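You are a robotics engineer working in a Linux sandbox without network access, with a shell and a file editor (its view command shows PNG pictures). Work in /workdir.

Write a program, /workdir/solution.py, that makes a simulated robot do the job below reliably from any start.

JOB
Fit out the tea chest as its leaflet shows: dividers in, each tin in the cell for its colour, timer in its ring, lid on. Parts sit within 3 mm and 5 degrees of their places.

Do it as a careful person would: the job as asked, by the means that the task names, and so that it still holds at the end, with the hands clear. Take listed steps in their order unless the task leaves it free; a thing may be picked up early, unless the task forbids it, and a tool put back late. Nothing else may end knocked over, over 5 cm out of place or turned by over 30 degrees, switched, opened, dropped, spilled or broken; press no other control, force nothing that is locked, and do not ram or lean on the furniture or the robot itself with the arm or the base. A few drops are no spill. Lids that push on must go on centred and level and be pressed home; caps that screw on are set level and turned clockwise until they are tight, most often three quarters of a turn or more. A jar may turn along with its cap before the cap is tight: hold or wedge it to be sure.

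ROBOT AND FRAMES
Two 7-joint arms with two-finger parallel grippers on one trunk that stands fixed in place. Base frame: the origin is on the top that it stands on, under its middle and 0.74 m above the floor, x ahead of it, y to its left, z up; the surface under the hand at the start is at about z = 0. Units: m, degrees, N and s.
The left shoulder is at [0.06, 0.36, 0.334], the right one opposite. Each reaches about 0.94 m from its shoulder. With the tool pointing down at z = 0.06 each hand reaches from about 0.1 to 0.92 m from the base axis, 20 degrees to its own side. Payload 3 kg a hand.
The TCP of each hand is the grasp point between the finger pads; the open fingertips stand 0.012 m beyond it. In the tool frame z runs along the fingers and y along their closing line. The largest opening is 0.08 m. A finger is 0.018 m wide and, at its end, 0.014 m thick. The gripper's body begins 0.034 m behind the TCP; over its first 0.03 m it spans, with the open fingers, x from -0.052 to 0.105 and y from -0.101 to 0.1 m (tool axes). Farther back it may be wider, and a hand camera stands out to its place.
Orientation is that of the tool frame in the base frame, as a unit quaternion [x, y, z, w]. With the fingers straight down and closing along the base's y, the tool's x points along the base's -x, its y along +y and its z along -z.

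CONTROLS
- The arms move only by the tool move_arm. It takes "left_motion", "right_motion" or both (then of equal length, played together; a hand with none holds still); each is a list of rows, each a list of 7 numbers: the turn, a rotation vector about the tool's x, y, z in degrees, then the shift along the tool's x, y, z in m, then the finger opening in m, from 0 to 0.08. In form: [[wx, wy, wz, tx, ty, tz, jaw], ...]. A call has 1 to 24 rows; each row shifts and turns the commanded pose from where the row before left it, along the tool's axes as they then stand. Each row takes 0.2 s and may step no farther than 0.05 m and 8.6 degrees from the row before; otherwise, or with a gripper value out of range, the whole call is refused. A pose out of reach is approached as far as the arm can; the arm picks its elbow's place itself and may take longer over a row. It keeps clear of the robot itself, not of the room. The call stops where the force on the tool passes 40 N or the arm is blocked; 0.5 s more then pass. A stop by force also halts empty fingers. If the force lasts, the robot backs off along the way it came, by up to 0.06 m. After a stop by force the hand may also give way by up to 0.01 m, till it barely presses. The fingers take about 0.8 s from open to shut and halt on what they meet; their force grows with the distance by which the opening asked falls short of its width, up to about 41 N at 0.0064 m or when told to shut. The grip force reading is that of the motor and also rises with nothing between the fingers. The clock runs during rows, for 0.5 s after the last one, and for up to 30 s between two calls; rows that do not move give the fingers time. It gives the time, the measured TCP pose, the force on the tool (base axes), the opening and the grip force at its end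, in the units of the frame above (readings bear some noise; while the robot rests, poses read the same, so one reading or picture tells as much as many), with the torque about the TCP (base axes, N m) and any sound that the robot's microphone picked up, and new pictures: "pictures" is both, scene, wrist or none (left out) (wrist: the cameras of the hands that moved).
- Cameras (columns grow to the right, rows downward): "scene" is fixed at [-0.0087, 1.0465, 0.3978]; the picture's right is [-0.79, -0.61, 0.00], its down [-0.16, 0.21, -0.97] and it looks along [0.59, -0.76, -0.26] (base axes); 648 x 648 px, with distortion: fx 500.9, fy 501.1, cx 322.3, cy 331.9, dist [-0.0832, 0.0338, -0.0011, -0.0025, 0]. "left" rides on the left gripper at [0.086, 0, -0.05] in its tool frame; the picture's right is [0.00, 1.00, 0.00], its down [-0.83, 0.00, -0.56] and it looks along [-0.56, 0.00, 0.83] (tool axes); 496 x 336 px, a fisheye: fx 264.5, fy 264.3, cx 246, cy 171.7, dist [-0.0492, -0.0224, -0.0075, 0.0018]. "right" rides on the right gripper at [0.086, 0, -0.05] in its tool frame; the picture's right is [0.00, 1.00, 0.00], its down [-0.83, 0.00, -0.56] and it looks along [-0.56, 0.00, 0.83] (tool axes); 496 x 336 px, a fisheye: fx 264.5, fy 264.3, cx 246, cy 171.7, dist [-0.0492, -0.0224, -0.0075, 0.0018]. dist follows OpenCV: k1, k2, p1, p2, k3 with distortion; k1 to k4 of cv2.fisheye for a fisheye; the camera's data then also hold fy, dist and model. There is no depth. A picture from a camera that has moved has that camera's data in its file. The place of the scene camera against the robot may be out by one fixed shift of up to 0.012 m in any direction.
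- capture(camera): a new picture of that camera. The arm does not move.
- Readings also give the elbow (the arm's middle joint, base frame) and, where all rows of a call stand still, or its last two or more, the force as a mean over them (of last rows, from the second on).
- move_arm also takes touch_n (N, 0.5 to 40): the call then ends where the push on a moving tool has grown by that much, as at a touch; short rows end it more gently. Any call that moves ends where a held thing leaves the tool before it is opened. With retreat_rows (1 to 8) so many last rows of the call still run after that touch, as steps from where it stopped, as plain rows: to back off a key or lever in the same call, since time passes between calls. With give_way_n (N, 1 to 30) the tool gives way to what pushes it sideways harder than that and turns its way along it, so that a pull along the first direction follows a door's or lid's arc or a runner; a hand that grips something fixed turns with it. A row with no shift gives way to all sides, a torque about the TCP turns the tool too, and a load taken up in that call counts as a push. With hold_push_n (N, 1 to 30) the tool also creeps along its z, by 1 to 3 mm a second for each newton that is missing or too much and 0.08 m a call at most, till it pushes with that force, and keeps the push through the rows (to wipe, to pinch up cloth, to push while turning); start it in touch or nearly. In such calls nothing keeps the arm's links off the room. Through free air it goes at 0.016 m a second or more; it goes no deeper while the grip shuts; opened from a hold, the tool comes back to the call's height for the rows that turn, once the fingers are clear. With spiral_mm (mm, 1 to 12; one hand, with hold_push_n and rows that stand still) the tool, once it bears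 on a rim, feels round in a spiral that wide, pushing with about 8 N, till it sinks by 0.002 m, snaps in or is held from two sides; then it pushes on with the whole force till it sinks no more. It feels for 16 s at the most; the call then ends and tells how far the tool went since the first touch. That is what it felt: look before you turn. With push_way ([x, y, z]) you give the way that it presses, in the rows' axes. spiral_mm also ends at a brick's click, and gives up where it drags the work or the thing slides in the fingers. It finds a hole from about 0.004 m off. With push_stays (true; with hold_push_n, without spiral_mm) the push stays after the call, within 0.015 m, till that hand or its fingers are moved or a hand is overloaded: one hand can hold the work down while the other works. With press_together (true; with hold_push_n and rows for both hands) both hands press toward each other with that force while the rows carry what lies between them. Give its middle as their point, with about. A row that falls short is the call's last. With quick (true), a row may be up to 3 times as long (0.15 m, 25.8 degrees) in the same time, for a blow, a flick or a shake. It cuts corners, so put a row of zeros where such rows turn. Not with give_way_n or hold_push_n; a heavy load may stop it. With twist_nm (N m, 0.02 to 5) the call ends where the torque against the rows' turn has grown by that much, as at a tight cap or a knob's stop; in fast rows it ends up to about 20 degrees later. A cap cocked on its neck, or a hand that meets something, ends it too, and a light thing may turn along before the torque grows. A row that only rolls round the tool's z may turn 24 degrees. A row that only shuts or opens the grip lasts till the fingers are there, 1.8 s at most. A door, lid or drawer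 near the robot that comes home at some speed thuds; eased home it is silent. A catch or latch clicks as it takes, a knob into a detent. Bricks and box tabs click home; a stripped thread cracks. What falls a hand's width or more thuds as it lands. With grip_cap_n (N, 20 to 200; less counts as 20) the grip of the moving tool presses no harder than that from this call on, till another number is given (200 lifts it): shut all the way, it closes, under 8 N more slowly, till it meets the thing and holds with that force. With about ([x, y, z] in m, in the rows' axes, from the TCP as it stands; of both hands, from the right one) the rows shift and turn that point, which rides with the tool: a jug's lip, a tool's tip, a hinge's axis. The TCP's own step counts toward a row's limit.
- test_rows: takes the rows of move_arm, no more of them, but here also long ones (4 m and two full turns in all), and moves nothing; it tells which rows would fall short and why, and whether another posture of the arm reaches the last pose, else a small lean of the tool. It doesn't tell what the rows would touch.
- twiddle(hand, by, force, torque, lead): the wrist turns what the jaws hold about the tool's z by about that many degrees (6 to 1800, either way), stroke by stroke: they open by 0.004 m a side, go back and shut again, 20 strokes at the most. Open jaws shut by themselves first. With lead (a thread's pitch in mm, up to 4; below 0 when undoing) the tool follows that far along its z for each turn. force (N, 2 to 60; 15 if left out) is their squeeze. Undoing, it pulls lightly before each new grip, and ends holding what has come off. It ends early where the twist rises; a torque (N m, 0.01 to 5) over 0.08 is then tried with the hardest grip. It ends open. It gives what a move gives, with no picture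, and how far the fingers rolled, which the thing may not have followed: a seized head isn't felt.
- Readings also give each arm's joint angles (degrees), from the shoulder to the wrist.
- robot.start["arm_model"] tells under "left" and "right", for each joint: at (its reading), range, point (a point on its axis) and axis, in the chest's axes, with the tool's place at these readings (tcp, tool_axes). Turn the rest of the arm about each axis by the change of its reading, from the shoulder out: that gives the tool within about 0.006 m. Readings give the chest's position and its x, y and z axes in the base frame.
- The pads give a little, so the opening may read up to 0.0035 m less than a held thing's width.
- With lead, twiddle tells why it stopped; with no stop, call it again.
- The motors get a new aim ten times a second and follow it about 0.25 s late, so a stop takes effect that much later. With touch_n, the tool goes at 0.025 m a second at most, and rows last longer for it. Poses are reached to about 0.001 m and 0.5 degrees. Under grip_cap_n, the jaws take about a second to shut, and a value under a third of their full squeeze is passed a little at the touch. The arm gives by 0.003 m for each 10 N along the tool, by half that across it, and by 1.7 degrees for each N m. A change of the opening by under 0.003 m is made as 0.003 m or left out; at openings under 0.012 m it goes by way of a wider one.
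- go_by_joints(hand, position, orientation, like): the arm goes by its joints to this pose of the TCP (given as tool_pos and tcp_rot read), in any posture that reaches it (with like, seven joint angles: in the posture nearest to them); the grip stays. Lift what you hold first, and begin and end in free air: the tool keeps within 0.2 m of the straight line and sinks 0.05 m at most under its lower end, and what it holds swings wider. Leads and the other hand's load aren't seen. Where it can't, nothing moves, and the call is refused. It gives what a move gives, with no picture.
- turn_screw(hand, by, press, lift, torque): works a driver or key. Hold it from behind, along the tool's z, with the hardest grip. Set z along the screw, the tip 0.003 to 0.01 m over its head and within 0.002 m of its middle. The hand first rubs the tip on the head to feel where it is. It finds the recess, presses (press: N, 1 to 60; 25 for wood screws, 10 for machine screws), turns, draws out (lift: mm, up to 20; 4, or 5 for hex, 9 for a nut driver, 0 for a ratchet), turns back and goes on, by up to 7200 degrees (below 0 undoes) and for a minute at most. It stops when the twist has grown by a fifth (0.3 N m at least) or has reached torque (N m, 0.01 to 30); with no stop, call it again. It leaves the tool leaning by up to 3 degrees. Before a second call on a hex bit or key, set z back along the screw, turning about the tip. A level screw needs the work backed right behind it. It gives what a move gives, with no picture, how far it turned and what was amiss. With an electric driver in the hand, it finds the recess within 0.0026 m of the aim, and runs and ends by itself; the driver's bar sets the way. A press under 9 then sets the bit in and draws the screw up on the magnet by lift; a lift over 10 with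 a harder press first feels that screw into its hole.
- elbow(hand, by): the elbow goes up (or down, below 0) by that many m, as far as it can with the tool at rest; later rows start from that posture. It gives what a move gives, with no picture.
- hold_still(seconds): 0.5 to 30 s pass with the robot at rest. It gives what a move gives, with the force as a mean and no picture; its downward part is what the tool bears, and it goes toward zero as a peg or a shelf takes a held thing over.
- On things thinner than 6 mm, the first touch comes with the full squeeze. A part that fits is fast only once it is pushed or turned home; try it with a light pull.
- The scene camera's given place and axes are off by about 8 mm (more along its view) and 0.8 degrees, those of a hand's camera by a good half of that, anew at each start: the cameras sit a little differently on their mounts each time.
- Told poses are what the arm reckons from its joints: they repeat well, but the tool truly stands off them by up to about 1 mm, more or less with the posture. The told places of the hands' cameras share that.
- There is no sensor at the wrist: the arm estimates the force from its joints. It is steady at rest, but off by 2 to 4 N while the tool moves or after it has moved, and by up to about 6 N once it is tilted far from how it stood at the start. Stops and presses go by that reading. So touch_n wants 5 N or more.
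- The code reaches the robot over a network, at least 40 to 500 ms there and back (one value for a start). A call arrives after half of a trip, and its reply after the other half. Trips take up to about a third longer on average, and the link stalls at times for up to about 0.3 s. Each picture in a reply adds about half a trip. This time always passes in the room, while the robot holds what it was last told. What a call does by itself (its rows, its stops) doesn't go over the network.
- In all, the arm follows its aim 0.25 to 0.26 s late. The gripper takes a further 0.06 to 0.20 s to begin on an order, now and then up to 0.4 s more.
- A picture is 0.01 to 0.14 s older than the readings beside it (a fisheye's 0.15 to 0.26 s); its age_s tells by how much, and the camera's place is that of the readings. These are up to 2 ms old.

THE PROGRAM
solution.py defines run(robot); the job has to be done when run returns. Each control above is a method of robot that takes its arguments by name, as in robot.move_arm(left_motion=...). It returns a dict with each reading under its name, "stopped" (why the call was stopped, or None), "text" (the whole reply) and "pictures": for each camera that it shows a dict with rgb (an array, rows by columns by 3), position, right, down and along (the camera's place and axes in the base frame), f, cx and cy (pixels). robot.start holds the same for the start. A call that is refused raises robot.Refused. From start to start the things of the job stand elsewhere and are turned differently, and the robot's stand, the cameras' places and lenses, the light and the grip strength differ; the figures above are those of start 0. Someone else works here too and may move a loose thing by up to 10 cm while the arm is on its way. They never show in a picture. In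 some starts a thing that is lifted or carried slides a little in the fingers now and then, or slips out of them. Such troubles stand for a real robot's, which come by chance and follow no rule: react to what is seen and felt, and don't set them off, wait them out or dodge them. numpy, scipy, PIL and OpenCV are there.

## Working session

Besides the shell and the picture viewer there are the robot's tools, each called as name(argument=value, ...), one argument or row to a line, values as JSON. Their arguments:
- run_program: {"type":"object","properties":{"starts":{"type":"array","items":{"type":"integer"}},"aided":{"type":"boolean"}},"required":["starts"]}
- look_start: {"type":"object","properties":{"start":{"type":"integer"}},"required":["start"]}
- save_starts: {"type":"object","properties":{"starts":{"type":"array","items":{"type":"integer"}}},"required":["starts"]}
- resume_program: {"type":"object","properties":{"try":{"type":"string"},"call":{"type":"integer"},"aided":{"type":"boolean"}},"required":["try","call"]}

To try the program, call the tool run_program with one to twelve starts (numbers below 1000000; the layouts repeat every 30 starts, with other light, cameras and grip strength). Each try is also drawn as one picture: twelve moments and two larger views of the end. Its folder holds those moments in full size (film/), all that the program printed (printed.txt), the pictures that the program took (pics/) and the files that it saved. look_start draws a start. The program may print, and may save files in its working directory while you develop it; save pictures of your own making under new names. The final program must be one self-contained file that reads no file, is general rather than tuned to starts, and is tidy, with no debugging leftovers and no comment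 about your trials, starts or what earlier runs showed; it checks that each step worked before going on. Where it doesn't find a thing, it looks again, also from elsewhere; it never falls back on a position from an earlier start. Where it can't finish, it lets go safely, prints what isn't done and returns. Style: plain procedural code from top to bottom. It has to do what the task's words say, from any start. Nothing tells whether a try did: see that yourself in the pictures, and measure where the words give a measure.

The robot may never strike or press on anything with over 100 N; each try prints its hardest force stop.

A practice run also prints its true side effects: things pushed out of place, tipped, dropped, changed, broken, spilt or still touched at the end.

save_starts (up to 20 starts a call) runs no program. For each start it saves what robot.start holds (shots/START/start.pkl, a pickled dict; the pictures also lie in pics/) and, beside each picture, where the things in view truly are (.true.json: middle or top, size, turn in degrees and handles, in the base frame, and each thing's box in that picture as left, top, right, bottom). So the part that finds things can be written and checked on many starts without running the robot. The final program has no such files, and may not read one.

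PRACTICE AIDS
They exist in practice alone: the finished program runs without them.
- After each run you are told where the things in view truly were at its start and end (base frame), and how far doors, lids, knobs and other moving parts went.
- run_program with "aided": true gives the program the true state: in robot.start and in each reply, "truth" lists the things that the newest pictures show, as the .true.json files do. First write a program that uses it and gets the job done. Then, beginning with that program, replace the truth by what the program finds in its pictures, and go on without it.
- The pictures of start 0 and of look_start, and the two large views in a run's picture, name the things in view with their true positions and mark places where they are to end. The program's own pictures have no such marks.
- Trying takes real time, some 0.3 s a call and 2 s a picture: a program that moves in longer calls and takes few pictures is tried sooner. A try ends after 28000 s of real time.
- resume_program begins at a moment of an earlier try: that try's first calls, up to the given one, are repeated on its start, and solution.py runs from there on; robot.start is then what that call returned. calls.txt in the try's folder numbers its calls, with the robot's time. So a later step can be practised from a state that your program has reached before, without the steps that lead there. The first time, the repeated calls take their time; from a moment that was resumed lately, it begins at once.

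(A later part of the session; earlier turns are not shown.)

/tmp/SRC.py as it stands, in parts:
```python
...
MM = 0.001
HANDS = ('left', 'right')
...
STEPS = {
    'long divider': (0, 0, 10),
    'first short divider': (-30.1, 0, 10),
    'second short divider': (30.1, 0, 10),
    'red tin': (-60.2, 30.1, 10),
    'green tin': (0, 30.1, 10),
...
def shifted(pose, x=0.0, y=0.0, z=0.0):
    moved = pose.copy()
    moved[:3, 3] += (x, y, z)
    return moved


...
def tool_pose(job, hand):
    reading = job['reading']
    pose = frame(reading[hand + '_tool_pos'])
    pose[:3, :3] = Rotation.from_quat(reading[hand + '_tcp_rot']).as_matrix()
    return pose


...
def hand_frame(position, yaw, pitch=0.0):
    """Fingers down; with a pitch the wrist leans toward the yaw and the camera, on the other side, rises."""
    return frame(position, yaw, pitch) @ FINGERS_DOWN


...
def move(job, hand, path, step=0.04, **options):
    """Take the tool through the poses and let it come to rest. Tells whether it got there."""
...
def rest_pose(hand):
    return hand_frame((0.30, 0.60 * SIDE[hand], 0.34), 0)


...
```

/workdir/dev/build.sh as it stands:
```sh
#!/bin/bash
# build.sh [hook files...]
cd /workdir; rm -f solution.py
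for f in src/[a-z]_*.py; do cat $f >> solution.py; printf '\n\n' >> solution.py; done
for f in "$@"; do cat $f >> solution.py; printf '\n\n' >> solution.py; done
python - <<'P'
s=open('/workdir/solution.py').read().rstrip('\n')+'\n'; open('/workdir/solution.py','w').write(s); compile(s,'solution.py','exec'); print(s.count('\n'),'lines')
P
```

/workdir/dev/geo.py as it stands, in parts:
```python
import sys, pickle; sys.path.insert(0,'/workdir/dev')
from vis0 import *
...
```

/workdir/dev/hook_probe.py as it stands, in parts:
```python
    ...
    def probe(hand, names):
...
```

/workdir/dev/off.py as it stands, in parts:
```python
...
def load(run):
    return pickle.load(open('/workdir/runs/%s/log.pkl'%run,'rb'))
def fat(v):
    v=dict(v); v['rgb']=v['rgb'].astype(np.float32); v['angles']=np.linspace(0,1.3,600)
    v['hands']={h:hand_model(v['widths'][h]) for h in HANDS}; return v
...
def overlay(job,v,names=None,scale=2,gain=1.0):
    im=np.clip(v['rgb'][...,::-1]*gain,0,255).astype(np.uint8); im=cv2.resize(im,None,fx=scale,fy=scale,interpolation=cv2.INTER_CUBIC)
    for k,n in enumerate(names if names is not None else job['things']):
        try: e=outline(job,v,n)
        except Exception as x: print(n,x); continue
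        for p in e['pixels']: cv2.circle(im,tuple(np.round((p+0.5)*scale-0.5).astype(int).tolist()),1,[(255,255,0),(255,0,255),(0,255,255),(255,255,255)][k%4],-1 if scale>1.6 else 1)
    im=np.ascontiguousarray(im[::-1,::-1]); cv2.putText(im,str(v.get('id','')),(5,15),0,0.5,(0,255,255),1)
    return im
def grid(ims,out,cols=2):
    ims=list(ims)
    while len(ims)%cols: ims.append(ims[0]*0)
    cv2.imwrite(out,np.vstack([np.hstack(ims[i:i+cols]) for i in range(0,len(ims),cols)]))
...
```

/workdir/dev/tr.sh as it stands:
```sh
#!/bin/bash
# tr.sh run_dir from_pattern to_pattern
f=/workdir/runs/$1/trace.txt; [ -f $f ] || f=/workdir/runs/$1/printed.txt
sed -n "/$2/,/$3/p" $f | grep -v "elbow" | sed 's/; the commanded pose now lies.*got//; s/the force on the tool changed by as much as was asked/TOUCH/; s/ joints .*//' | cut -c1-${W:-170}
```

View /workdir/v/o.png

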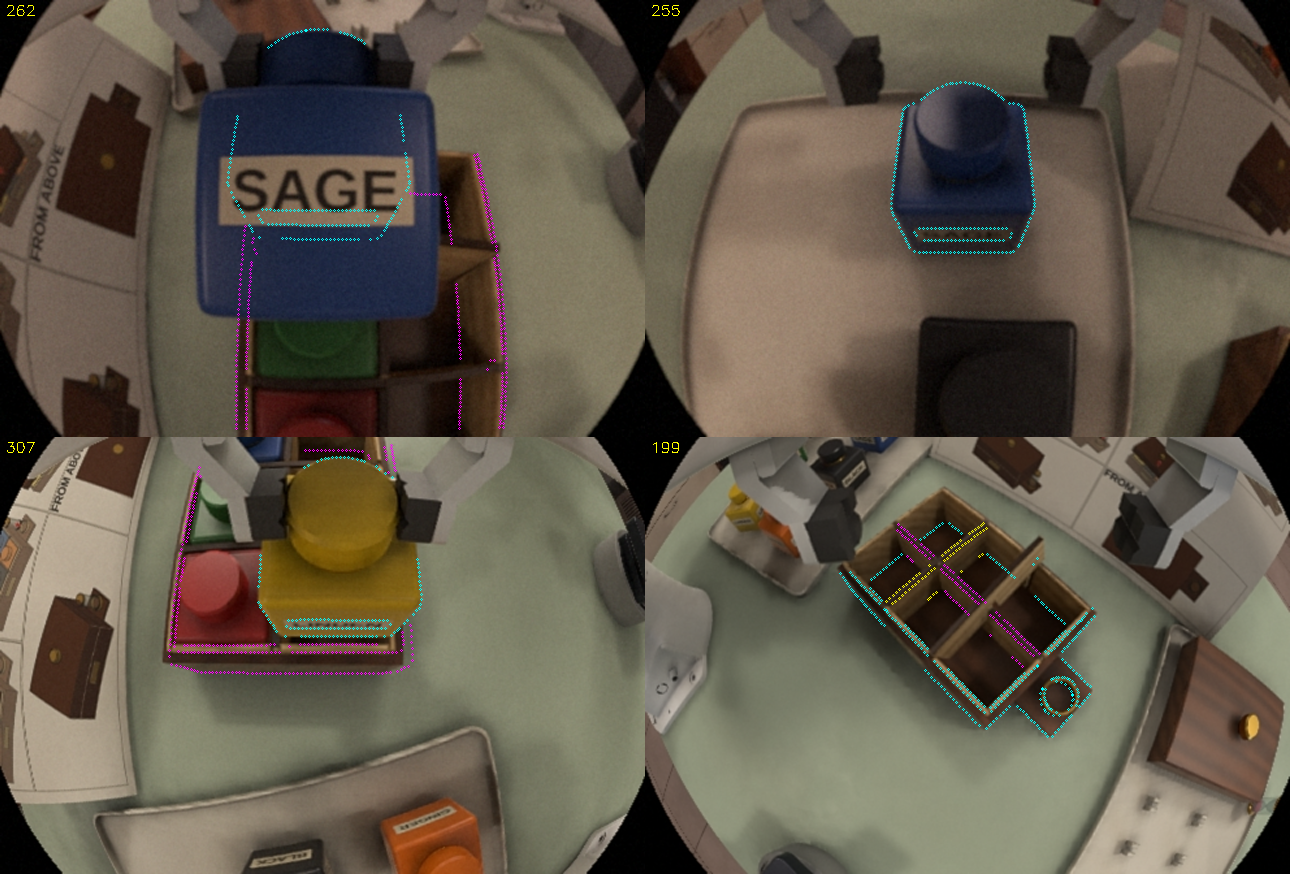

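```bash
cd /workdir && for s in 1 3 5 9 12 0; do echo "--- $s"; W=150 dev/tr.sh 011_start$s "> pick_up right long" "> pick_up right first" | grep -v "move short\|> " | cut -c5-; done; cat dev/motion.py | head -50
```

```text
--- 1
 plan_grasp s70 [-74.  25.   0.] open 0.022
 fit [73] long divider 162 0.86 d(-1.4 0.3 0.2 | 0.1 -0.0 -0.0) 
 fit [75] long divider 191 0.80 d(-0.6 -0.2 0.6 | -0.1 -0.1 -0.0) 
 fit [83, 86] long divider 235 0.70 d(1.4 -0.7 -1.1 | -0.1 -0.3 -0.1); chest 891 0.89 d(-0.5 0.0 -1.0 | 0.0 0.0 0.1) 
 fit [91] long divider 144 0.78 d(0.0 0.1 0.0 | -0.0 0.0 -0.0); chest 631 0.94 d(-0.2 -0.2 0.4 | -0.1 0.0 0.0) 
 approach True h60 part in chest (-1.7 -1.2 70.0 | 179.9 -0.3 -0.1) F [-1.5, 1.1, -0.1]
 approach True h54 part in chest (-1.3 -0.9 64.6 | 179.9 -0.3 -0.1) F [-0.9, 1.0, 0.6]
   !! move_arm stopped in row 6 (right hand): TOUCH {} [-1.4, 0.5, 1.4] [0.3515, 0.0396, 0.1011] 0.0033
 approach False h1 part in chest (-2.0 -0.8 52.8 | 179.9 -0.3 -0.1) F [-1.4, 0.5, 1.4]
 fit [100] long divider 116 0.28 d(0.0 -1.7 0.3 | -0.2 0.0 -1.2) AT(-0.0 1.7 10.3 | 179.8 0.0 -1.2); chest 391 0.76 d(0.3 0.3 0.0 | 0.1 0.0 0.0) 
--- 3
 plan_grasp s60 [-71.  25.  -0.] open 0.022
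 fit [69] long divider 170 0.85 d(-1.0 1.3 0.2 | 0.2 -0.0 -0.0) 
 fit [71] long divider 191 0.84 d(0.1 0.2 0.4 | -0.1 -0.0 0.0) 
 fit [79, 82] long divider 217 0.78 d(0.8 -0.4 -1.5 | 0.1 0.0 0.1); chest 877 0.89 d(-0.6 0.6 -0.6 | 0.0 -0.0 0.0) 
 fit [87] long divider 140 0.67 d(-0.0 0.0 0.0 | 0.0 -0.0 -0.0); chest 570 0.96 d(0.3 -0.3 -0.1 | -0.0 0.1 0.2) 
 approach True h60 part in chest (-1.8 -1.0 69.8 | 179.8 -0.2 0.0) F [0.3, -0.2, 0.3]
 approach True h54 part in chest (-1.9 -0.7 64.7 | 179.8 -0.2 0.0) F [0.9, 0.4, 1.2]
   !! move_arm stopped in row 5 (right hand): TOUCH {} [1.1, -0.1, 0.5] [0.2944, 0.083, 0.1013] 0.0034
 approach False h1 part in chest (-2.8 -0.8 53.6 | 179.9 -0.4 0.0) F [1.1, -0.1, 0.5]
 fit [96] long divider 111 0.58 d(-0.0 -4.3 1.4 | -5.3 -2.1 1.6) AT(0.0 4.3 11.4 | 174.7 -2.1 1.6); chest 360 0.84 d(-0.2 -0.2 0.2 | 0.1 0.1 0.0) 
--- 5
 plan_grasp s70 [-76.  25.   0.] open 0.022
 fit [73] long divider 152 0.80 d(1.1 0.8 0.2 | -0.1 -0.0 0.1) 
 fit [75] long divider 112 0.89 d(0.1 0.3 -0.0 | 0.1 -0.0 0.0) 
 fit [83, 86] long divider 217 0.78 d(-1.2 -0.4 0.1 | 0.2 0.1 -0.8); chest 920 0.88 d(-0.4 0.3 -0.6 | -0.0 0.0 0.0) 
 fit [91] long divider 143 0.59 d(-0.0 0.0 0.0 | 0.0 -0.0 -0.0); chest 589 0.96 d(0.0 -0.4 -0.1 | -0.0 0.1 0.0) 
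 approach True h60 part in chest (-1.9 0.6 70.8 | 179.9 -0.3 -0.1) F [-0.6, 0.4, 0.1]
 approach True h54 part in chest (-1.7 0.9 64.7 | 179.9 -0.3 -0.1) F [-0.4, 0.8, 0.9]
   !! move_arm stopped in row 6 (right hand): TOUCH {} [-0.7, 0.3, 0.7] [0.3498, 0.0622, 0.1012] 0.0035
 approach False h1 part in chest (-2.8 0.7 54.0 | 179.9 -0.3 -0.1) F [-0.7, 0.3, 0.7]
 fit [100] long divider 123 0.32 d(-0.5 -0.8 0.1 | -2.1 -0.3 1.6) AT(0.5 0.8 10.1 | 177.9 -0.3 1.6); chest 372 0.82 d(0.5 0.2 0.2 | -0.0 -0.0 0.0)
--- 9
 plan_grasp s40 [102.  32.  -0.] open 0.022
 fit [70] long divider 113 0.95 d(1.8 1.6 0.1 | 0.1 0.0 -0.0) 
 fit [72] long divider 107 0.92 d(-0.2 -0.4 0.0 | -0.0 -0.0 -0.0) 
 fit [79, 82] long divider 232 0.81 d(-0.3 0.1 -1.0 | -0.2 -0.1 1.0); chest 843 0.87 d(0.3 -0.4 -1.0 | 0.1 -0.1 0.1) 
 fit [86] long divider 144 0.65 d(0.0 0.0 -0.0 | 0.0 0.0 -0.0); chest 697 0.96 d(0.1 -0.4 0.2 | -0.1 0.0 0.0) 
 approach True h60 part in chest (-0.4 0.4 70.4 | -0.2 -0.1 -0.2) F [0.6, -0.9, 0.9]
 approach True h54 part in chest (-0.3 0.3 64.3 | -0.2 -0.1 -0.2) F [1.2, -0.8, 1.7]
   !! move_arm stopped in row 6 (right hand): TOUCH {} [0.8, -0.5, 1.0] [0.3476, 0.2103, 0.1002] 0.0038
 approach False h1 part in chest (-1.8 0.4 53.2 | -0.0 0.4 -0.1) F [0.8, -0.5, 1.0]
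 fit [95] long divider 115 0.37 d(-0.0 1.3 0.5 | -0.8 0.4 -1.1) AT(-0.0 1.3 10.5 | -0.8 0.4 -1.1); chest 379 0.73 d(-0.3 1.1 0.3 | 0.1 0.1 0.2) 
--- 12
 plan_grasp NONE
pick_up FAILED
fit [220, 223, 226] long divider 283 0.86 d(-0.4 0.1 -0.1 | -0.5 0.0 0.1) 
 plan_grasp s40 [101.  25.  -0.] open 0.022
 fit [231] long divider 166 0.94 d(-1.5 -0.4 0.2 | -0.0 -0.0 0.1) 
 fit [233] long divider 156 0.92 d(0.7 0.3 0.2 | 0.1 0.0 0.0) 
 fit [240, 243] long divider 257 0.83 d(1.6 -1.0 -0.6 | -0.0 0.1 0.2); chest 873 0.89 d(-0.5 0.1 -0.6 | 0.0 0.0 0.1) 
 fit [247] long divider 183 0.68 d(-0.0 0.1 0.0 | -0.1 -0.0 -0.0); chest 651 0.97 d(0.2 -0.5 -0.2 | -0.0 0.1 0.1) 
 approach True h60 part in chest (-1.8 -0.7 71.2 | 0.2 -0.1 -0.0) F [-2.4, 1.2, -2.7]
 approach True h54 part in chest (-2.0 -0.4 65.0 | 0.2 -0.1 -0.0) F [-2.0, 2.3, -1.9]
   !! move_arm stopped in row 8 (right hand): TOUCH {} [-1.6, 1.1, -2.9] [0.329, 0.2197, 0.0965] 0.0036
 approach False h1 part in chest (-2.5 -0.2 48.3 | 0.1 0.2 0.1) F [-1.6, 1.1, -2.9]
 fit [256] long divider 114 0.55 d(-0.0 5.8 2.2 | -4.8 2.2 -1.6) AT(-0.0 5.8 12.2 | -4.8 2.2 -1.6); chest 366 0.77 d(0.5 0.1 0.3 | 0.0 0.0 0.0) 
--- 0
 plan_grasp s70 [103.  39.  -0.] open 0.022
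 fit [112] long divider 197 0.72 d(-0.0 0.8 0.2 | 0.0 0.0 0.0) 
 fit [114] long divider 243 0.70 d(0.0 -0.2 0.4 | 0.0 0.0 -0.1) 
 fit [122, 125] long divider 259 0.83 d(-0.9 0.2 -1.1 | 0.4 -0.4 0.6); chest 774 0.87 d(0.4 -0.0 -1.1 | -0.0 0.1 0.0) 
 fit [129] long divider 172 0.72 d(-0.0 0.1 0.0 | -0.0 -0.0 -0.0); chest 609 0.94 d(-0.5 0.3 -0.1 | 0.0 0.0 0.0) 
 approach True h60 part in chest (-1.0 -1.2 71.4 | -0.1 0.1 -0.4) F [-1.5, -0.5, -1.4]
 approach True h54 part in chest (-0.8 -1.1 64.6 | -0.1 0.1 -0.4) F [-1.7, 0.4, -0.6]
 approach True h7 part in chest (-1.1 -1.1 18.1 | -0.2 0.2 -0.2) F [0.7, -3.3, 2.3]
 fit [138] long divider 116 0.65 d(0.1 -0.0 -0.1 | 0.0 0.2 0.9) AT(0.1 -0.0 9.9 | 0.0 0.2 0.9); chest 361 0.83 d(0.1 -0.0 0.4 | 0.0 -0.0 0.2) 
import numpy as np, cv2, pickle
from scipy.spatial.transform import Rotation as Rot

DOWN = np.diag([-1.0, 1.0, -1.0])
def tool_rot(yaw, pitch=0.0, roll=0.0):
    return Rot.from_euler('z', yaw, degrees=True).as_matrix() @ DOWN @ Rot.from_euler('YX', [pitch, roll], degrees=True).as_matrix()
def angles(hand, R):
    yaw, p, r = Rot.from_matrix(R @ DOWN).as_euler('ZYX', degrees=True)
    mid = 90 if hand == 'right' else -90
    return np.array([(yaw-mid+180) % 360 + mid - 180, p, -r])
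S = {}
def pose(hand):
    r = S['last']
    return np.array(r[hand+'_tool_pos']), Rot.from_quat(r[hand+'_tcp_rot']).as_matrix()
def rows_between(hand, p0, R0, p1, R1, jaw, step=0.045, turn=7.5):
    a0, a1 = angles(hand, R0), angles(hand, R1)
    n = int(max(1, np.ceil(np.linalg.norm(p1-p0)/step), np.ceil(np.linalg.norm(a1-a0)/turn)))
    rows = []
    R = R0
    for i in range(1, n+1):
        Rn = tool_rot(*(a0+(a1-a0)*i/n))
        rows.append([*np.degrees(Rot.from_matrix(R.T@Rn).as_rotvec()), *(R.T @ (p1-p0)/n), jaw])
        R = Rn
    return [[float(x) for x in r] for r in rows]
def go(robot, hand, p, R, jaw=0.08, still=2, **kw):
    p0, R0 = pose(hand)
    rows = rows_between(hand, p0, R0, np.array(p, float), R, jaw, **{k: kw.pop(k) for k in ('step','turn') if k in kw})
    rows += [[0,0,0,0,0,0,jaw]]*still
    for i in range(0, len(rows), 24):
        S['last'] = robot.move_arm(**{hand+'_motion': rows[i:i+24]}, **kw)
        if S['last']['stopped']: print('stopped', S['last']['stopped']); break
    q, Q = pose(hand)
    if np.linalg.norm(q-p) > 0.003 or S.get('verbose'):
        print(hand, 'err mm', np.round((q-p)*1000,1), 'deg', np.round(np.degrees(Rot.from_matrix(R.T@Q).as_rotvec()),2), 't', S['last']['time'], S['last'][hand+'_joint angles'], S['last'][hand+'_contact_force'], S['last'][hand+'_gripper_width'])
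    return S['last']
LOG = []
def snap(robot, hand, tag):
    r = robot.capture(camera=hand)
    S['last'] = {**S['last'], **r}
    LOG.append((tag, hand, S['last']))
    return r
def cam_at(target, dist, yaw, pitch):
    R = tool_rot(yaw, pitch)
    along = R @ np.array([-0.56, 0, 0.83]); along /= np.linalg.norm(along)
    return np.array(target) - dist*along - R @ np.array([0.086, 0, -0.05]), R
def views(robot, hand, tag, vs, zsafe=0.13):
    for tgt, yaw, pitch, d in vs:
        p, R = cam_at(tgt, d, yaw, pitch)
        p0, R0 = pose(hand)
        z = max(p0[2], p[2], zsafe)
```

```bash
cd /workdir && cat > dev/hook_probe2.py <<'P'
import pickle
def run(robot):
    job = {'robot': robot, 'reading': robot.start, 'things': {}, 'jaw': dict.fromkeys(HANDS, 0.08), 'mount': dict.fromkeys(HANDS, np.eye(4))}
    job['aim'] = {hand: tool_pose(job, hand) for hand in HANDS}
    L = []
    def go(tag, hand, path, step=0.04, **kw):
        ok = move(job, hand, path, step, **kw)
        L.append((tag, hand, path[-1], tool_pose(job, hand), job['reading'][hand+'_joint angles'], job['reading'][hand+'_contact_force'], ok))
    for hand in HANDS:
        raised = shifted(job['aim'][hand], z=max(0, 0.35 - job['aim'][hand][2, 3]))
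        move(job, hand, [raised, hand_frame((0.38, raised[1, 3], 0.35), 0), rest_pose(hand)])
    for c, (hand, P) in enumerate([('right', hand_frame((0.33, 0.08, 0.17), 90, 25)), ('right', hand_frame((0.33, 0.0, 0.17), -90, 25)),
                                   ('right', hand_frame((0.36, 0.04, 0.17), 0, 25)), ('left', hand_frame((0.33, 0.05, 0.17), -90, 10))]):
        if hand == 'left': move(job, 'right', [rest_pose('right')])
        go((c, 'arrive'), hand, [shifted(P, z=0.06)])
        go((c, 'arrive'), hand, [P])
        for k in range(2): go((c, 'wait'), hand, [P])
        for ax in range(3):
            for s in (1, 2, 3, 4, 3, 2, 1, 0, -1, -2, -3, -4, -3, -2, -1, 0):
                go((c, 'stair', ax), hand, [shifted(P, *np.eye(3)[ax] * s * 0.0006)])
        for rep in range(2):
            go((c, 'up'), hand, [shifted(P, z=0.04)])
            for z in (32, 24, 16, 12, 8, 4, 0, -4):
                go((c, 'down', rep), hand, [shifted(P, z=z * MM)], 0.003, **({'touch_n': 8} if rep else {}))
        for rep, (dx, dy) in enumerate(((1, 0), (-1, 0), (0, 1), (0, -1))):
            go((c, 'up'), hand, [shifted(P, dx * 0.02, dy * 0.02, 0.04)])
            go((c, 'over', rep), hand, [shifted(P, z=0.04)])
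            for z in (16, 4, -4):
                go((c, 'down2', rep), hand, [shifted(P, z=z * MM)], 0.003)
        go((c, 'up'), hand, [shifted(P, z=0.08)])
    pickle.dump(L, open('probe.pkl', 'wb'))
    print(robot.move_arm(left_motion=[[0,0,0,0,0,0,0.08]])['text'][:1500])
P
dev/build.sh dev/hook_probe2.py
```

```text
815 lines
```

run_program(
  starts=[10],
  aided=true,
)

```text
start 10: the program ran to its end; ended at 593 s after 379 calls; force stops 0; side effects: none; picture: runs/012_start10/film.png
truly, at the start (base frame, m): tea chest middle [0.316, 0.142, 0.031], turned -91.0 degrees; long divider middle [0.23, -0.239, 0.029], turned -73.0 degrees; short divider middle [0.265, -0.185, 0.029], turned 17.0 degrees; short divider middle [0.313, -0.17, 0.029], turned 17.0 degrees; red tea tin middle [0.379, 0.54, 0.041], turned -21.0 degrees; green tea tin middle [0.289, 0.503, 0.041], turned -156.0 degrees; blue tea tin middle [0.475, 0.441, 0.045], turned 155.0 degrees; yellow tea tin middle [0.207, 0.508, 0.045], turned -47.0 degrees; black tea tin middle [0.407, 0.424, 0.041], turned 105.0 degrees; orange tea tin middle [0.262, 0.385, 0.041], turned -78.0 degrees; sand timer middle [0.322, -0.293, 0.039], turned -73.0 degrees; tea chest lid middle [0.424, -0.169, 0.034], turned -73.0 degrees; tea chest leaflet middle [0.563, 0.133, 0.133], turned -85.0 degrees; parts tray middle [0.345, 0.465, 0.007], turned -78.0 degrees; filter hopper middle [0.93, 0.14, 0.313], turned 40.0 degrees; filter jug lid middle [0.93, 0.14, 0.393], turned 40.0 degrees
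truly, at the end (base frame, m): tea chest middle [0.316, 0.142, 0.031], turned -91.0 degrees; long divider middle [0.23, -0.239, 0.029], turned -73.0 degrees; short divider middle [0.265, -0.185, 0.029], turned 17.0 degrees; short divider middle [0.313, -0.17, 0.029], turned 17.0 degrees; red tea tin middle [0.379, 0.54, 0.041], turned -21.0 degrees; green tea tin middle [0.289, 0.503, 0.041], turned -156.0 degrees; blue tea tin middle [0.475, 0.441, 0.045], turned 155.0 degrees; yellow tea tin middle [0.207, 0.508, 0.045], turned -47.0 degrees; black tea tin middle [0.407, 0.424, 0.041], turned 105.0 degrees; orange tea tin middle [0.262, 0.385, 0.041], turned -78.0 degrees; sand timer middle [0.322, -0.293, 0.039], turned -73.0 degrees; tea chest lid middle [0.424, -0.169, 0.034], turned -73.0 degrees; tea chest leaflet middle [0.563, 0.133, 0.133], turned -85.0 degrees; parts tray middle [0.352, -0.202, 0.01], turned -73.0 degrees
time: 592.7
left_tool_pos: [0.3297, 0.0488, 0.251]
left_tcp_rot: [0.704, 0.705, 0.06, -0.062]
left_contact_force: [2.0, 0.1, -1.6]
left_mean force: [1.84, -0.13, -1.49]
left_torque: [-0.03, -0.02, -0.06]
left_gripper_width: 0.0801
left_gripper_force: 0.0
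left_joint angles: [22.7, -14.5, 28.3, 144.4, 0.7, 56.2, -40.5]
left_elbow: [0.0369, 0.3272, 0.6581]
right_tool_pos: [0.3003, -0.5994, 0.3423]
right_tcp_rot: [-0.002, 1.0, -0.003, 0.0]
right_contact_force: [0.0, 0.4, 0.5]
right_mean force: [-0.07, 0.4, 0.59]
right_torque: [0.02, 0.0, 0.13]
right_gripper_width: 0.0801
right_gripper_force: 0.0
right_joint angles: [30.5, -78.5, -53.6, 147.5, -53.1, 98.2, 4.3]
right_elbow: [-0.1649, -0.569, 0.445]
left joints allow a turn about the tool's z of: [170.0, -190.0]
chest position: [0.0, 0.0, 0.3341]
chest axes: [[1.0, 0.0, 0.0], [0.0, 1.0, 0.0], [0.0, 0.0, 1.0]]
head pan, tilt: [13.2, 61.4]
```

```bash
cd /workdir && cat > /tmp/a.py <<'P'
import sys; sys.path.insert(0,'/workdir/dev')
from off import *
import matplotlib; matplotlib.use('Agg'); import matplotlib.pyplot as plt
L=pickle.load(open('/workdir/runs/012_start10/probe.pkl','rb'))
fig,ax=plt.subplots(4,1,figsize=(14,12))
for c in range(4):
    E=[e for e in L if e[0][0]==c]
    err=np.array([(e[3][:3,3]-e[2][:3,3])*1000 for e in E]); cmd=np.array([(e[2][:3,3]-E[1][2][:3,3])*1000 for e in E])
    rot=np.array([np.degrees(Rotation.from_matrix(e[3][:3,:3]@e[2][:3,:3].T).as_rotvec()) for e in E])
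    for k,col in enumerate('rgb'): ax[c].plot(err[:,k],col+'.-')
    ax[c].plot(rot[:,2]*5,'k:')
    last=None
    for i,e in enumerate(E):
        if e[0][1:]!=last: ax[c].axvline(i-0.5,color='0.8'); ax[c].text(i,2.3,' '.join(map(str,e[0][1:])),fontsize=7,rotation=90)
        last=e[0][1:]
    ax[c].set_ylim(-3.5,3.5); ax[c].grid(axis='y'); ax[c].set_title(str(E[1][4]),fontsize=8)
plt.tight_layout(); plt.savefig('/workdir/v/o.png',dpi=90)
P
python /tmp/a.py
```

```text
Traceback (most recent call last):
  File "/tmp/a.py", line 3, in <module>
    import matplotlib; matplotlib.use('Agg'); import matplotlib.pyplot as plt
    ^^^^^^^^^^^^^^^^^
ModuleNotFoundError: No module named 'matplotlib'
```

View /workdir/v/o.png

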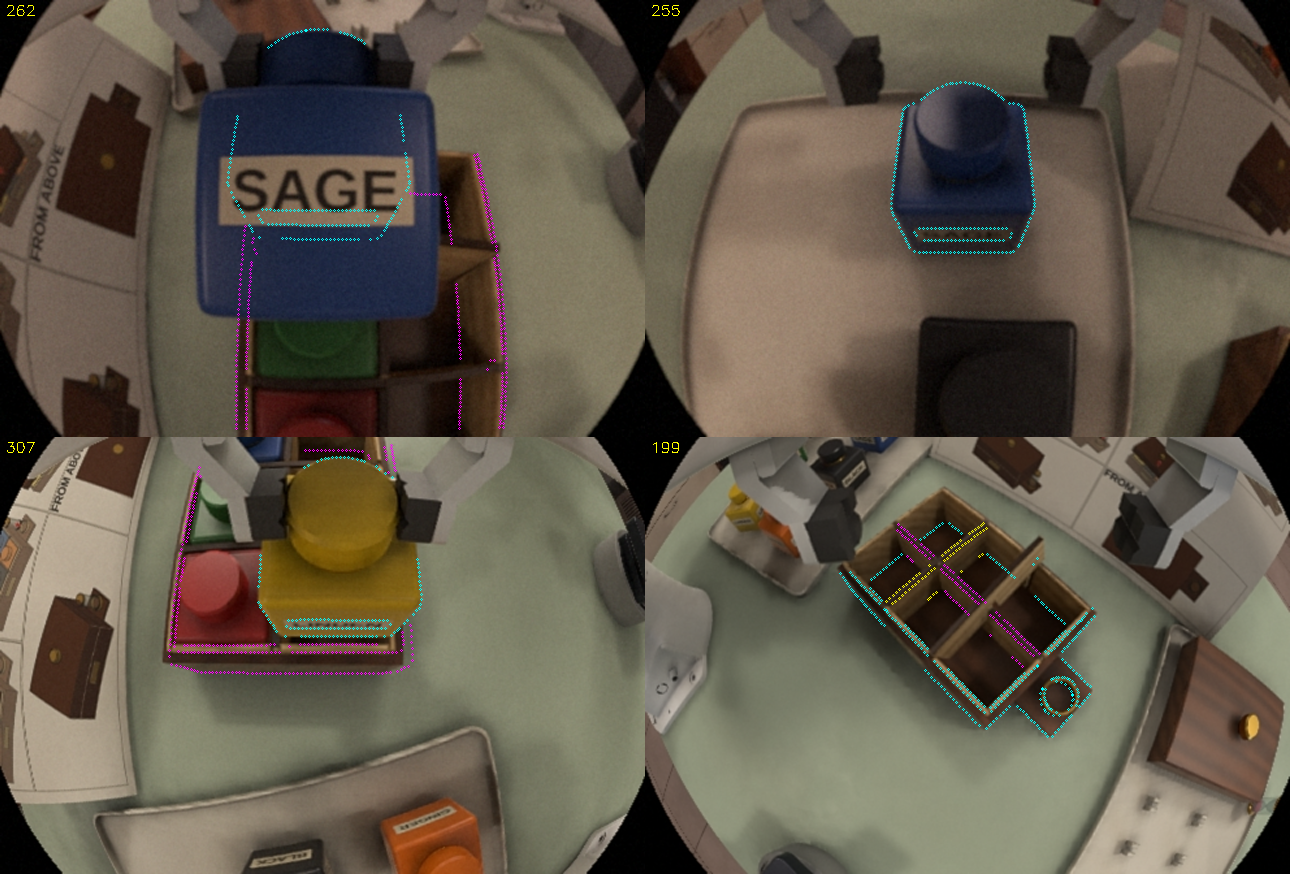

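```bash
cd /workdir && cat > /tmp/a.py <<'P'
import sys; sys.path.insert(0,'/workdir/dev')
from off import *
L=pickle.load(open('/workdir/runs/%s/probe.pkl'%sys.argv[1],'rb'))
rows=[]
for c in sorted({e[0][0] for e in L}):
    E=[e for e in L if e[0][0]==c]
    err=np.array([(e[3][:3,3]-e[2][:3,3])*1000 for e in E])
    rot=np.array([np.degrees(Rotation.from_matrix(e[3][:3,:3]@e[2][:3,:3].T).as_rotvec()) for e in E])
    im=np.full((240,1250,3),255,np.uint8); dx=1200/len(E); Y=lambda v:int(120-v*33); X=lambda i:int(25+i*dx)
    for v in range(-3,4): cv2.line(im,(0,Y(v)),(1250,Y(v)),(150,)*3 if v==0 else (225,)*3); cv2.putText(im,str(v),(0,Y(v)),0,0.35,(0,0,0))
    last=None;n=0
    for i,e in enumerate(E):
        if e[0][1:]!=last: n+=1; cv2.line(im,(X(i-.5),0),(X(i-.5),240),(200,)*3); cv2.putText(im,''.join(map(str,e[0][1:])),(X(i-.5),10+10*(n%3)),0,0.33,(0,0,0))
        last=e[0][1:]
    for s,col in ((err[:,0],(0,0,255)),(err[:,1],(0,160,0)),(err[:,2],(255,0,0)),(rot[:,2]*3,(0,0,0))):
        pts=np.array([(X(i),Y(v)) for i,v in enumerate(s)]); cv2.polylines(im,[pts],False,col,1,cv2.LINE_AA)
        for p in pts: cv2.circle(im,tuple(p.tolist()),2,col,-1)
    rows.append(im); print(c,E[1][4],E[-1][4])
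cv2.imwrite('/workdir/v/o.png',np.vstack(rows))
P
python /tmp/a.py 012_start10
```

```text
0 [66.3, 19.3, -4.4, 115.8, -10.6, 67.8, -22.2] [65.3, 12.3, -3.0, 112.5, -11.0, 78.0, -23.3]
1 [131.0, -24.4, -91.7, 157.1, -32.8, 7.9, -202.6] [117.1, -45.3, -74.3, 152.8, -50.7, 32.9, -187.1]
2 [90.2, 19.2, -44.6, 122.7, 33.7, 66.9, 24.9] [92.1, 10.1, -46.8, 120.3, 25.6, 73.4, 32.4]
3 [20.3, -3.8, 30.7, 148.3, -6.1, 42.9, -34.4] [22.7, -14.5, 28.3, 144.4, 0.7, 56.2, -40.6]
```

View /workdir/v/o.png

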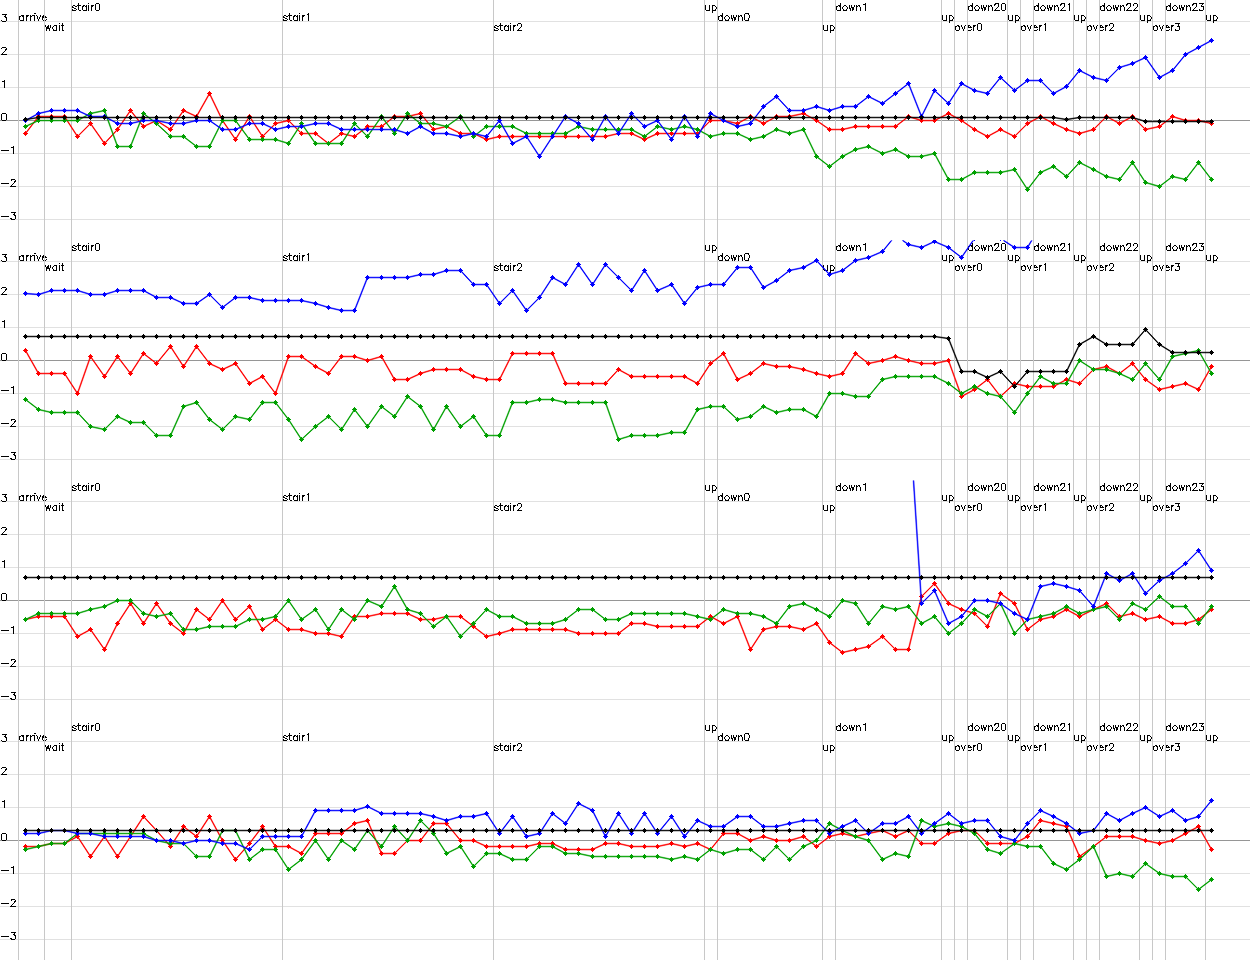

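```bash
cd /workdir && tail -n 9 runs/011_start9/printed.txt | cut -c1-260; echo; tail -n 8 runs/011_start15/printed.txt | cut -c1-260; echo; tail -n 10 runs/011_start4/printed.txt | cut -c1-420; echo; tail -n 12 runs/011_start1/printed.txt | cut -c1-330; tail -n 5 runs/011_start9/calls.txt | cut -c1-250; python - <<'P'
import pickle
s=pickle.load(open('/workdir/shots/0/start.pkl','rb'))
for h in ('left','right'):
    m=s['arm_model'][h]
    print(h,{k:v for k,v in m.items()})
P
```

```text
224 > pick_up left yellow tin t=321 real 517
226  plan_grasp s0 [14. 10.  1.] open 0.052
229  fit [229] yellow tin 152 0.84 d(0.6 0.1 -0.3 | -0.5 -0.0 0.1) 
231  fit [231] yellow tin 193 0.84 d(0.0 0.2 0.2 | -0.1 -0.1 0.1) 
233  set_jaw 0.0000 -> 0.0332 34.0 N
234 > set_in left yellow tin t=336 real 537
246 set_in FAILED
not done: yellow tin
246 end real 543

120  plan_grasp s27 [104.  46.   0.] open 0.022
123  fit [123] first short divider 70 0.97 d(-0.9 -1.4 0.0 | -0.1 -0.0 0.0) 
125  fit [125] first short divider 135 0.84 d(0.1 -0.1 0.2 | 0.1 -0.0 -0.0) 
127  set_jaw 0.0000 -> 0.0040 25.3 N
128 > set_in right first short divider t=164 real 241
136 set_in FAILED
not done: first short divider
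136 end real 246

 79  fit [79] long divider 156 0.95 d(-2.3 -0.2 0.1 | 0.1 -0.0 -0.1) 
 81  fit [81] long divider 119 0.92 d(0.0 0.1 0.1 | 0.0 0.0 -0.0) 
 83  set_jaw 0.0000 -> 0.0040 25.6 N
 84 > set_in right long divider t=122 real 165
 87    !! move_arm None {'right hand out of reach, approached as far as the arm can': "row 8 (row 8: the arm would meet the robot's body; short by 0.025 m and 7.0 degrees)"} [0.0, -2.8, -1.1] [0.3063, -0.1868, 0.1415] 0.004
 87   move short right by (185.3 -249.7 91.4 | -72.8 27.0 36.2) joints [-25.7, -80.6, 94.1, 157.8, 58.1, 73.3, -97.6]
 87  travel FAILED right (460.1 97.8 121.4 | -169.0 -31.7 -179.9)
 87 set_in FAILED
not done: long divider
 87 end real 172

358 set_jaw 0.0520 -> 0.0519 0.0 N
359 travel FAILED left (110.0 277.4 316.9 | 110.0 -18.0 180.0)
360 travel FAILED left (104.2 293.1 374.5 | 110.0 -18.0 180.0)
366 fit [363, 366] orange tin 109 0.94 d(0.6 -0.9 -0.4 | 0.7 0.7 -0.5) 
366 > pick_up left orange tin t=454 real 721
405  plan_grasp s0 [-73.  26.  -0.] open 0.052
406  travel FAILED left (141.7 190.5 131.6 | 106.5 -25.8 -179.7)
406 pick_up FAILED
407 set_jaw 0.0520 -> 0.0519 0.0 N
416 fit [410, 413, 416] orange tin 162 0.76 d(0.8 -0.9 -0.5 | 0.3 0.4 -0.8) 
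not done: orange tin
416 end real 753
242 336.5 s test_rows
243 336.6 s test_rows
244 336.6 s test_rows
245 336.7 s test_rows
246 336.8 s test_rows
left {'at': [-16.05, -15.35, 1.88, 143.73, 0.6, 51.61, -14.66], 'range': [[-164.0, 164.0], [-99.0, 99.0], [-164.0, 164.0], [6.0, 174.0], [-164.0, 164.0], [-33.0, 179.0], [-209.0, 119.0]], 'point': [[0.06, 0.36, 0.0], [0.06, 0.36, 0.0], [-0.0204, 0.3369, 0.3048], [0.0568, 0.3563, 0.3266], [0.3978, 0.4443, 0.1528], [0.3978, 0.4443, 0.1528], [0.483, 0.4666, 0.0458]], 'axis': [[0.0, 0.0, -1.0], [-0.2764, 0.961, 0.0], [0.2544, 0.0732, -0.9643], [-0.2459, 0.9693, 0.0087], [-0.7585, -0.198, 0.6209], [-0.2522, 0.9677, 0.0005], [0.0, -0.0005, 1.0]], 'slides': [False, False, False, False, False, False, False], 'tcp': [0.483, 0.4666, -0.0542], 'tool_axes': [[-1.0, 0.0009, 0.0], [0.0009, 1.0, 0.0005], [0.0, 0.0005, -1.0]]}
right {'at': [24.66, 2.63, 4.85, 121.59, -0.28, 55.72, 29.6], 'range': [[-164.0, 164.0], [-99.0, 99.0], [-164.0, 164.0], [6.0, 174.0], [-164.0, 164.0], [-33.0, 179.0], [-209.0, 119.0]], 'point': [[0.06, -0.36, 0.0], [0.06, -0.36, 0.0], [0.0732, -0.354, 0.3157], [0.1449, -0.3134, 0.3119], [0.4614, -0.1336, 0.1643], [0.4614, -0.1336, 0.1643], [0.538, -0.09, 0.0574]], 'axis': [[0.0, 0.0, 1.0], [-0.4172, 0.9088, 0.0], [0.0417, 0.0191, 0.9989], [-0.4924, 0.8703, 0.0039], [0.7187, 0.4091, -0.5622], [-0.4949, 0.869, -0.0002], [0.0012, 0.0004, -1.0]], 'slides': [False, False, False, False, False, False, False], 'tcp': [0.5381, -0.09, -0.0426], 'tool_axes': [[-1.0, -0.001, -0.0012], [-0.001, 1.0, 0.0004], [0.0012, 0.0004, -1.0]]}
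```

```bash
cd /workdir && grep -h " elbow " runs/011_*/printed.txt | sed 's/^ *[0-9]* *//' | awk 'NR%3==0' | cut -c1-190 | head -30; grep -h -i "fall short" -r runs/008_start25/printed.txt | head -3 | cut -c1-500
```

```text
!! elbow None {'right hand out of reach, approached as far as the arm can': 'row 1'} [0.8, 1.3, 1.6] [0.3042, 0.1017, 0.0872] 0.0122
elbow left [1.3, -50.7, -39.7, 151.2, -30.9, 74.1, -17.2] 0.5831 -> [-32.5, -39.3, -11.3, 153.0, -7.7, 65.8, -38.1] 0.63 tool moved 0.3 mm
!! elbow None {'left hand out of reach, approached as far as the arm can': 'row 1'} [1.4, -1.3, -0.9] [0.3001, -0.6003, 0.339] 0.0799
!! elbow None {'left hand out of reach, approached as far as the arm can': 'row 1'} [1.5, -1.2, -1.1] [0.3001, -0.6003, 0.339] 0.0799
!! elbow None {'left hand out of reach, approached as far as the arm can': 'row 1'} [-0.4, -0.2, -1.8] [0.3001, -0.6003, 0.339] 0.0799
elbow left [4.6, 15.6, 55.6, 138.0, -30.9, 57.7, -12.1] 0.626 -> [16.1, 12.2, 44.2, 138.4, -26.2, 55.7, -15.6] 0.6301 tool moved 0.1 mm
!! elbow None {'right hand out of reach, approached as far as the arm can': 'row 1'} [0.1, 0.3, -0.2] [0.3308, 0.0594, 0.1448] 0.0356
elbow left [7.7, -54.8, -44.1, 150.6, -35.8, 77.7, -12.9] 0.5642 -> [-31.1, -39.4, -12.4, 152.8, -8.8, 66.1, -37.4] 0.6291 tool moved 0.5 mm
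!! elbow None {'right hand out of reach, approached as far as the arm can': 'row 1'} [-1.5, 0.8, -0.1] [0.3833, -0.0037, 0.0917] 0.0117
elbow right [-87.2, -16.0, 126.0, 137.0, 35.0, 58.7, 20.3] 0.6239 -> [-104.0, -11.7, 142.8, 137.6, 29.0, 55.8, 24.6] 0.63 tool moved 0.2 mm
!! elbow None {'left hand out of reach, approached as far as the arm can': 'row 1'} [-0.6, 0.4, -0.5] [0.3028, -0.6, 0.3398] 0.0801
elbow left [9.4, 26.1, 50.5, 118.1, -31.1, 57.5, -20.3] 0.595 -> [35.2, 18.5, 22.7, 119.2, -16.5, 53.0, -30.2] 0.6099 tool moved 0.2 mm
!! elbow None {'right hand out of reach, approached as far as the arm can': 'row 1'} [-1.3, 2.7, -2.4] [0.329, 0.2194, 0.1256] 0.0115
elbow right [42.6, 25.7, 27.4, 118.8, -58.1, 38.7, -75.6] 0.5871 -> [58.0, 23.3, 10.9, 119.8, -49.7, 33.8, -80.1] 0.5919 tool moved 0.3 mm
!! elbow None {'right hand out of reach, approached as far as the arm can': 'row 1'} [-1.9, 0.2, 0.1] [0.3297, 0.0946, 0.1326] 0.0124
elbow left [5.1, -53.3, -42.5, 151.0, -33.9, 76.0, -14.9] 0.572 -> [-27.8, -40.1, -15.7, 153.0, -10.8, 66.1, -35.8] 0.6271 tool moved 0.1 mm
!! elbow None {'right hand out of reach, approached as far as the arm can': 'row 1'} [1.5, -0.3, -1.7] [0.3794, -0.0075, 0.0879] 0.0119
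elbow right [-103.7, -24.9, 139.7, 131.1, 41.1, 64.0, 10.2] 0.594 -> [-113.2, -22.2, 149.3, 131.6, 36.8, 61.4, 13.2] 0.6001 tool moved 0.6 mm
!! elbow None {'left hand out of reach, approached as far as the arm can': 'row 1'} [-1.3, 0.8, -1.9] [0.2973, -0.6004, 0.3383] 0.0799
elbow left [-84.5, -32.2, 140.1, 117.1, 19.9, 49.2, -50.9] 0.568 -> [-106.0, -26.2, 162.4, 117.8, 3.3, 46.9, -39.8] 0.5831 tool moved 0.2 mm
!! elbow None {'left hand out of reach, approached as far as the arm can': 'row 1'} [-1.5, -0.9, -1.9] [0.2972, -0.6006, 0.3385] 0.0799
elbow left [6.0, 26.0, 56.9, 125.7, -32.4, 53.4, -6.9] 0.5979 -> [23.1, 18.5, 39.0, 126.7, -20.5, 49.4, -15.0] 0.6131 tool moved 0.1 mm
!! elbow None {'left hand out of reach, approached as far as the arm can': 'row 1'} [1.7, -11.6, 5.4] [0.3497, -0.038, 0.1469] 0.0278
elbow right [-59.6, 5.0, 105.0, 146.6, 3.0, 40.0, 48.5] 0.6508 -> [-59.6, 5.0, 105.0, 146.6, 3.1, 40.0, 48.5] 0.6508 tool moved 0.0 mm
!! elbow None {'right hand out of reach, approached as far as the arm can': 'row 1'} [-0.6, -0.2, -1.5] [0.3459, 0.113, 0.1432] 0.0116
elbow right [-74.5, -16.3, 133.1, 142.4, -32.8, 19.2, -82.9] 0.622 -> [-104.1, -12.0, 161.4, 140.6, -48.0, 24.3, -72.5] 0.627 tool moved 0.1 mm
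!! elbow None {'left hand out of reach, approached as far as the arm can': 'row 1'} [-0.7, 0.0, -1.8] [0.4005, 0.0937, 0.1229] 0.0032
!! elbow None {'right hand out of reach, approached as far as the arm can': 'row 1'} [0.4, -0.5, 0.3] [0.2834, 0.1014, 0.0879] 0.0116
elbow left [6.2, -53.7, -43.3, 150.8, -34.7, 76.5, -14.1] 0.5699 -> [-42.5, -38.4, -2.2, 153.2, -1.5, 65.1, -43.9] 0.6329 tool moved 0.1 mm
elbow left [14.7, -60.9, -48.4, 149.7, -41.3, 82.6, -7.7] 0.5361 -> [-32.0, -39.3, -11.8, 153.0, -8.2, 65.9, -37.9] 0.63 tool moved 0.5 mm
```

```bash
cd /workdir && cat > dev/data.py <<'P'
"""survey data sets from logs"""
from off import *
import os
def survey_set(run):
    log=load(run); views=[]; job=None
    for e in log:
        if e[0]=='view':
            if all(n in e[2] for n in STEPS) and 'chest' in e[2]:
                job={'things':e[2],'mount':e[3]}; break
            views.append(e[1])
    return job,views
RUNS=['010_start10']+['011_start%d'%s for s in (0,1,3,4,5,9,12,15,18,21,25,28)]
if __name__=='__main__':
    ims=[]
    for r in RUNS:
        job,views=survey_set(r); print(r,[(v['id'],v['hand'][0]) for v in views])
    for r,ks in (('011_start0',(0,1,2,6,7,8)),('011_start25',(-1,-2,-3)),('011_start9',(-1,-2,-3))):
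        job,views=survey_set(r)
        ims+=[overlay(job,fat(views[k]),['leaflet'],0.85) for k in ks]
    grid(ims,'/workdir/v/o.png',3)
P
cd dev && python data.py | cut -c1-200 | head -4
```

```text
010_start10 [(6, 'l'), (9, 'l'), (12, 'l'), (15, 'l'), (18, 'l'), (21, 'l'), (24, 'l'), (27, 'l'), (30, 'l'), (35, 'r'), (38, 'r'), (41, 'r'), (44, 'r'), (47, 'r'), (50, 'r'), (54, 'r'), (57, 'r'), (6
011_start0 [(5, 'l'), (8, 'l'), (11, 'l'), (14, 'l'), (17, 'l'), (20, 'l'), (23, 'l'), (26, 'l'), (29, 'l'), (34, 'r'), (37, 'r'), (40, 'r'), (43, 'r'), (46, 'r'), (49, 'r'), (53, 'r'), (56, 'r'), (59
011_start1 [(5, 'l'), (8, 'l'), (11, 'l'), (14, 'l'), (17, 'l'), (20, 'l'), (23, 'l'), (26, 'l'), (29, 'l'), (34, 'r'), (37, 'r'), (40, 'r'), (43, 'r'), (46, 'r'), (49, 'r'), (53, 'r'), (56, 'r'), (59
011_start3 [(6, 'l'), (9, 'l'), (12, 'l'), (15, 'l'), (18, 'l'), (21, 'l'), (24, 'l'), (27, 'l'), (30, 'l'), (35, 'r'), (38, 'r'), (41, 'r'), (44, 'r'), (47, 'r'), (50, 'r'), (54, 'r'), (57, 'r'), (60
```

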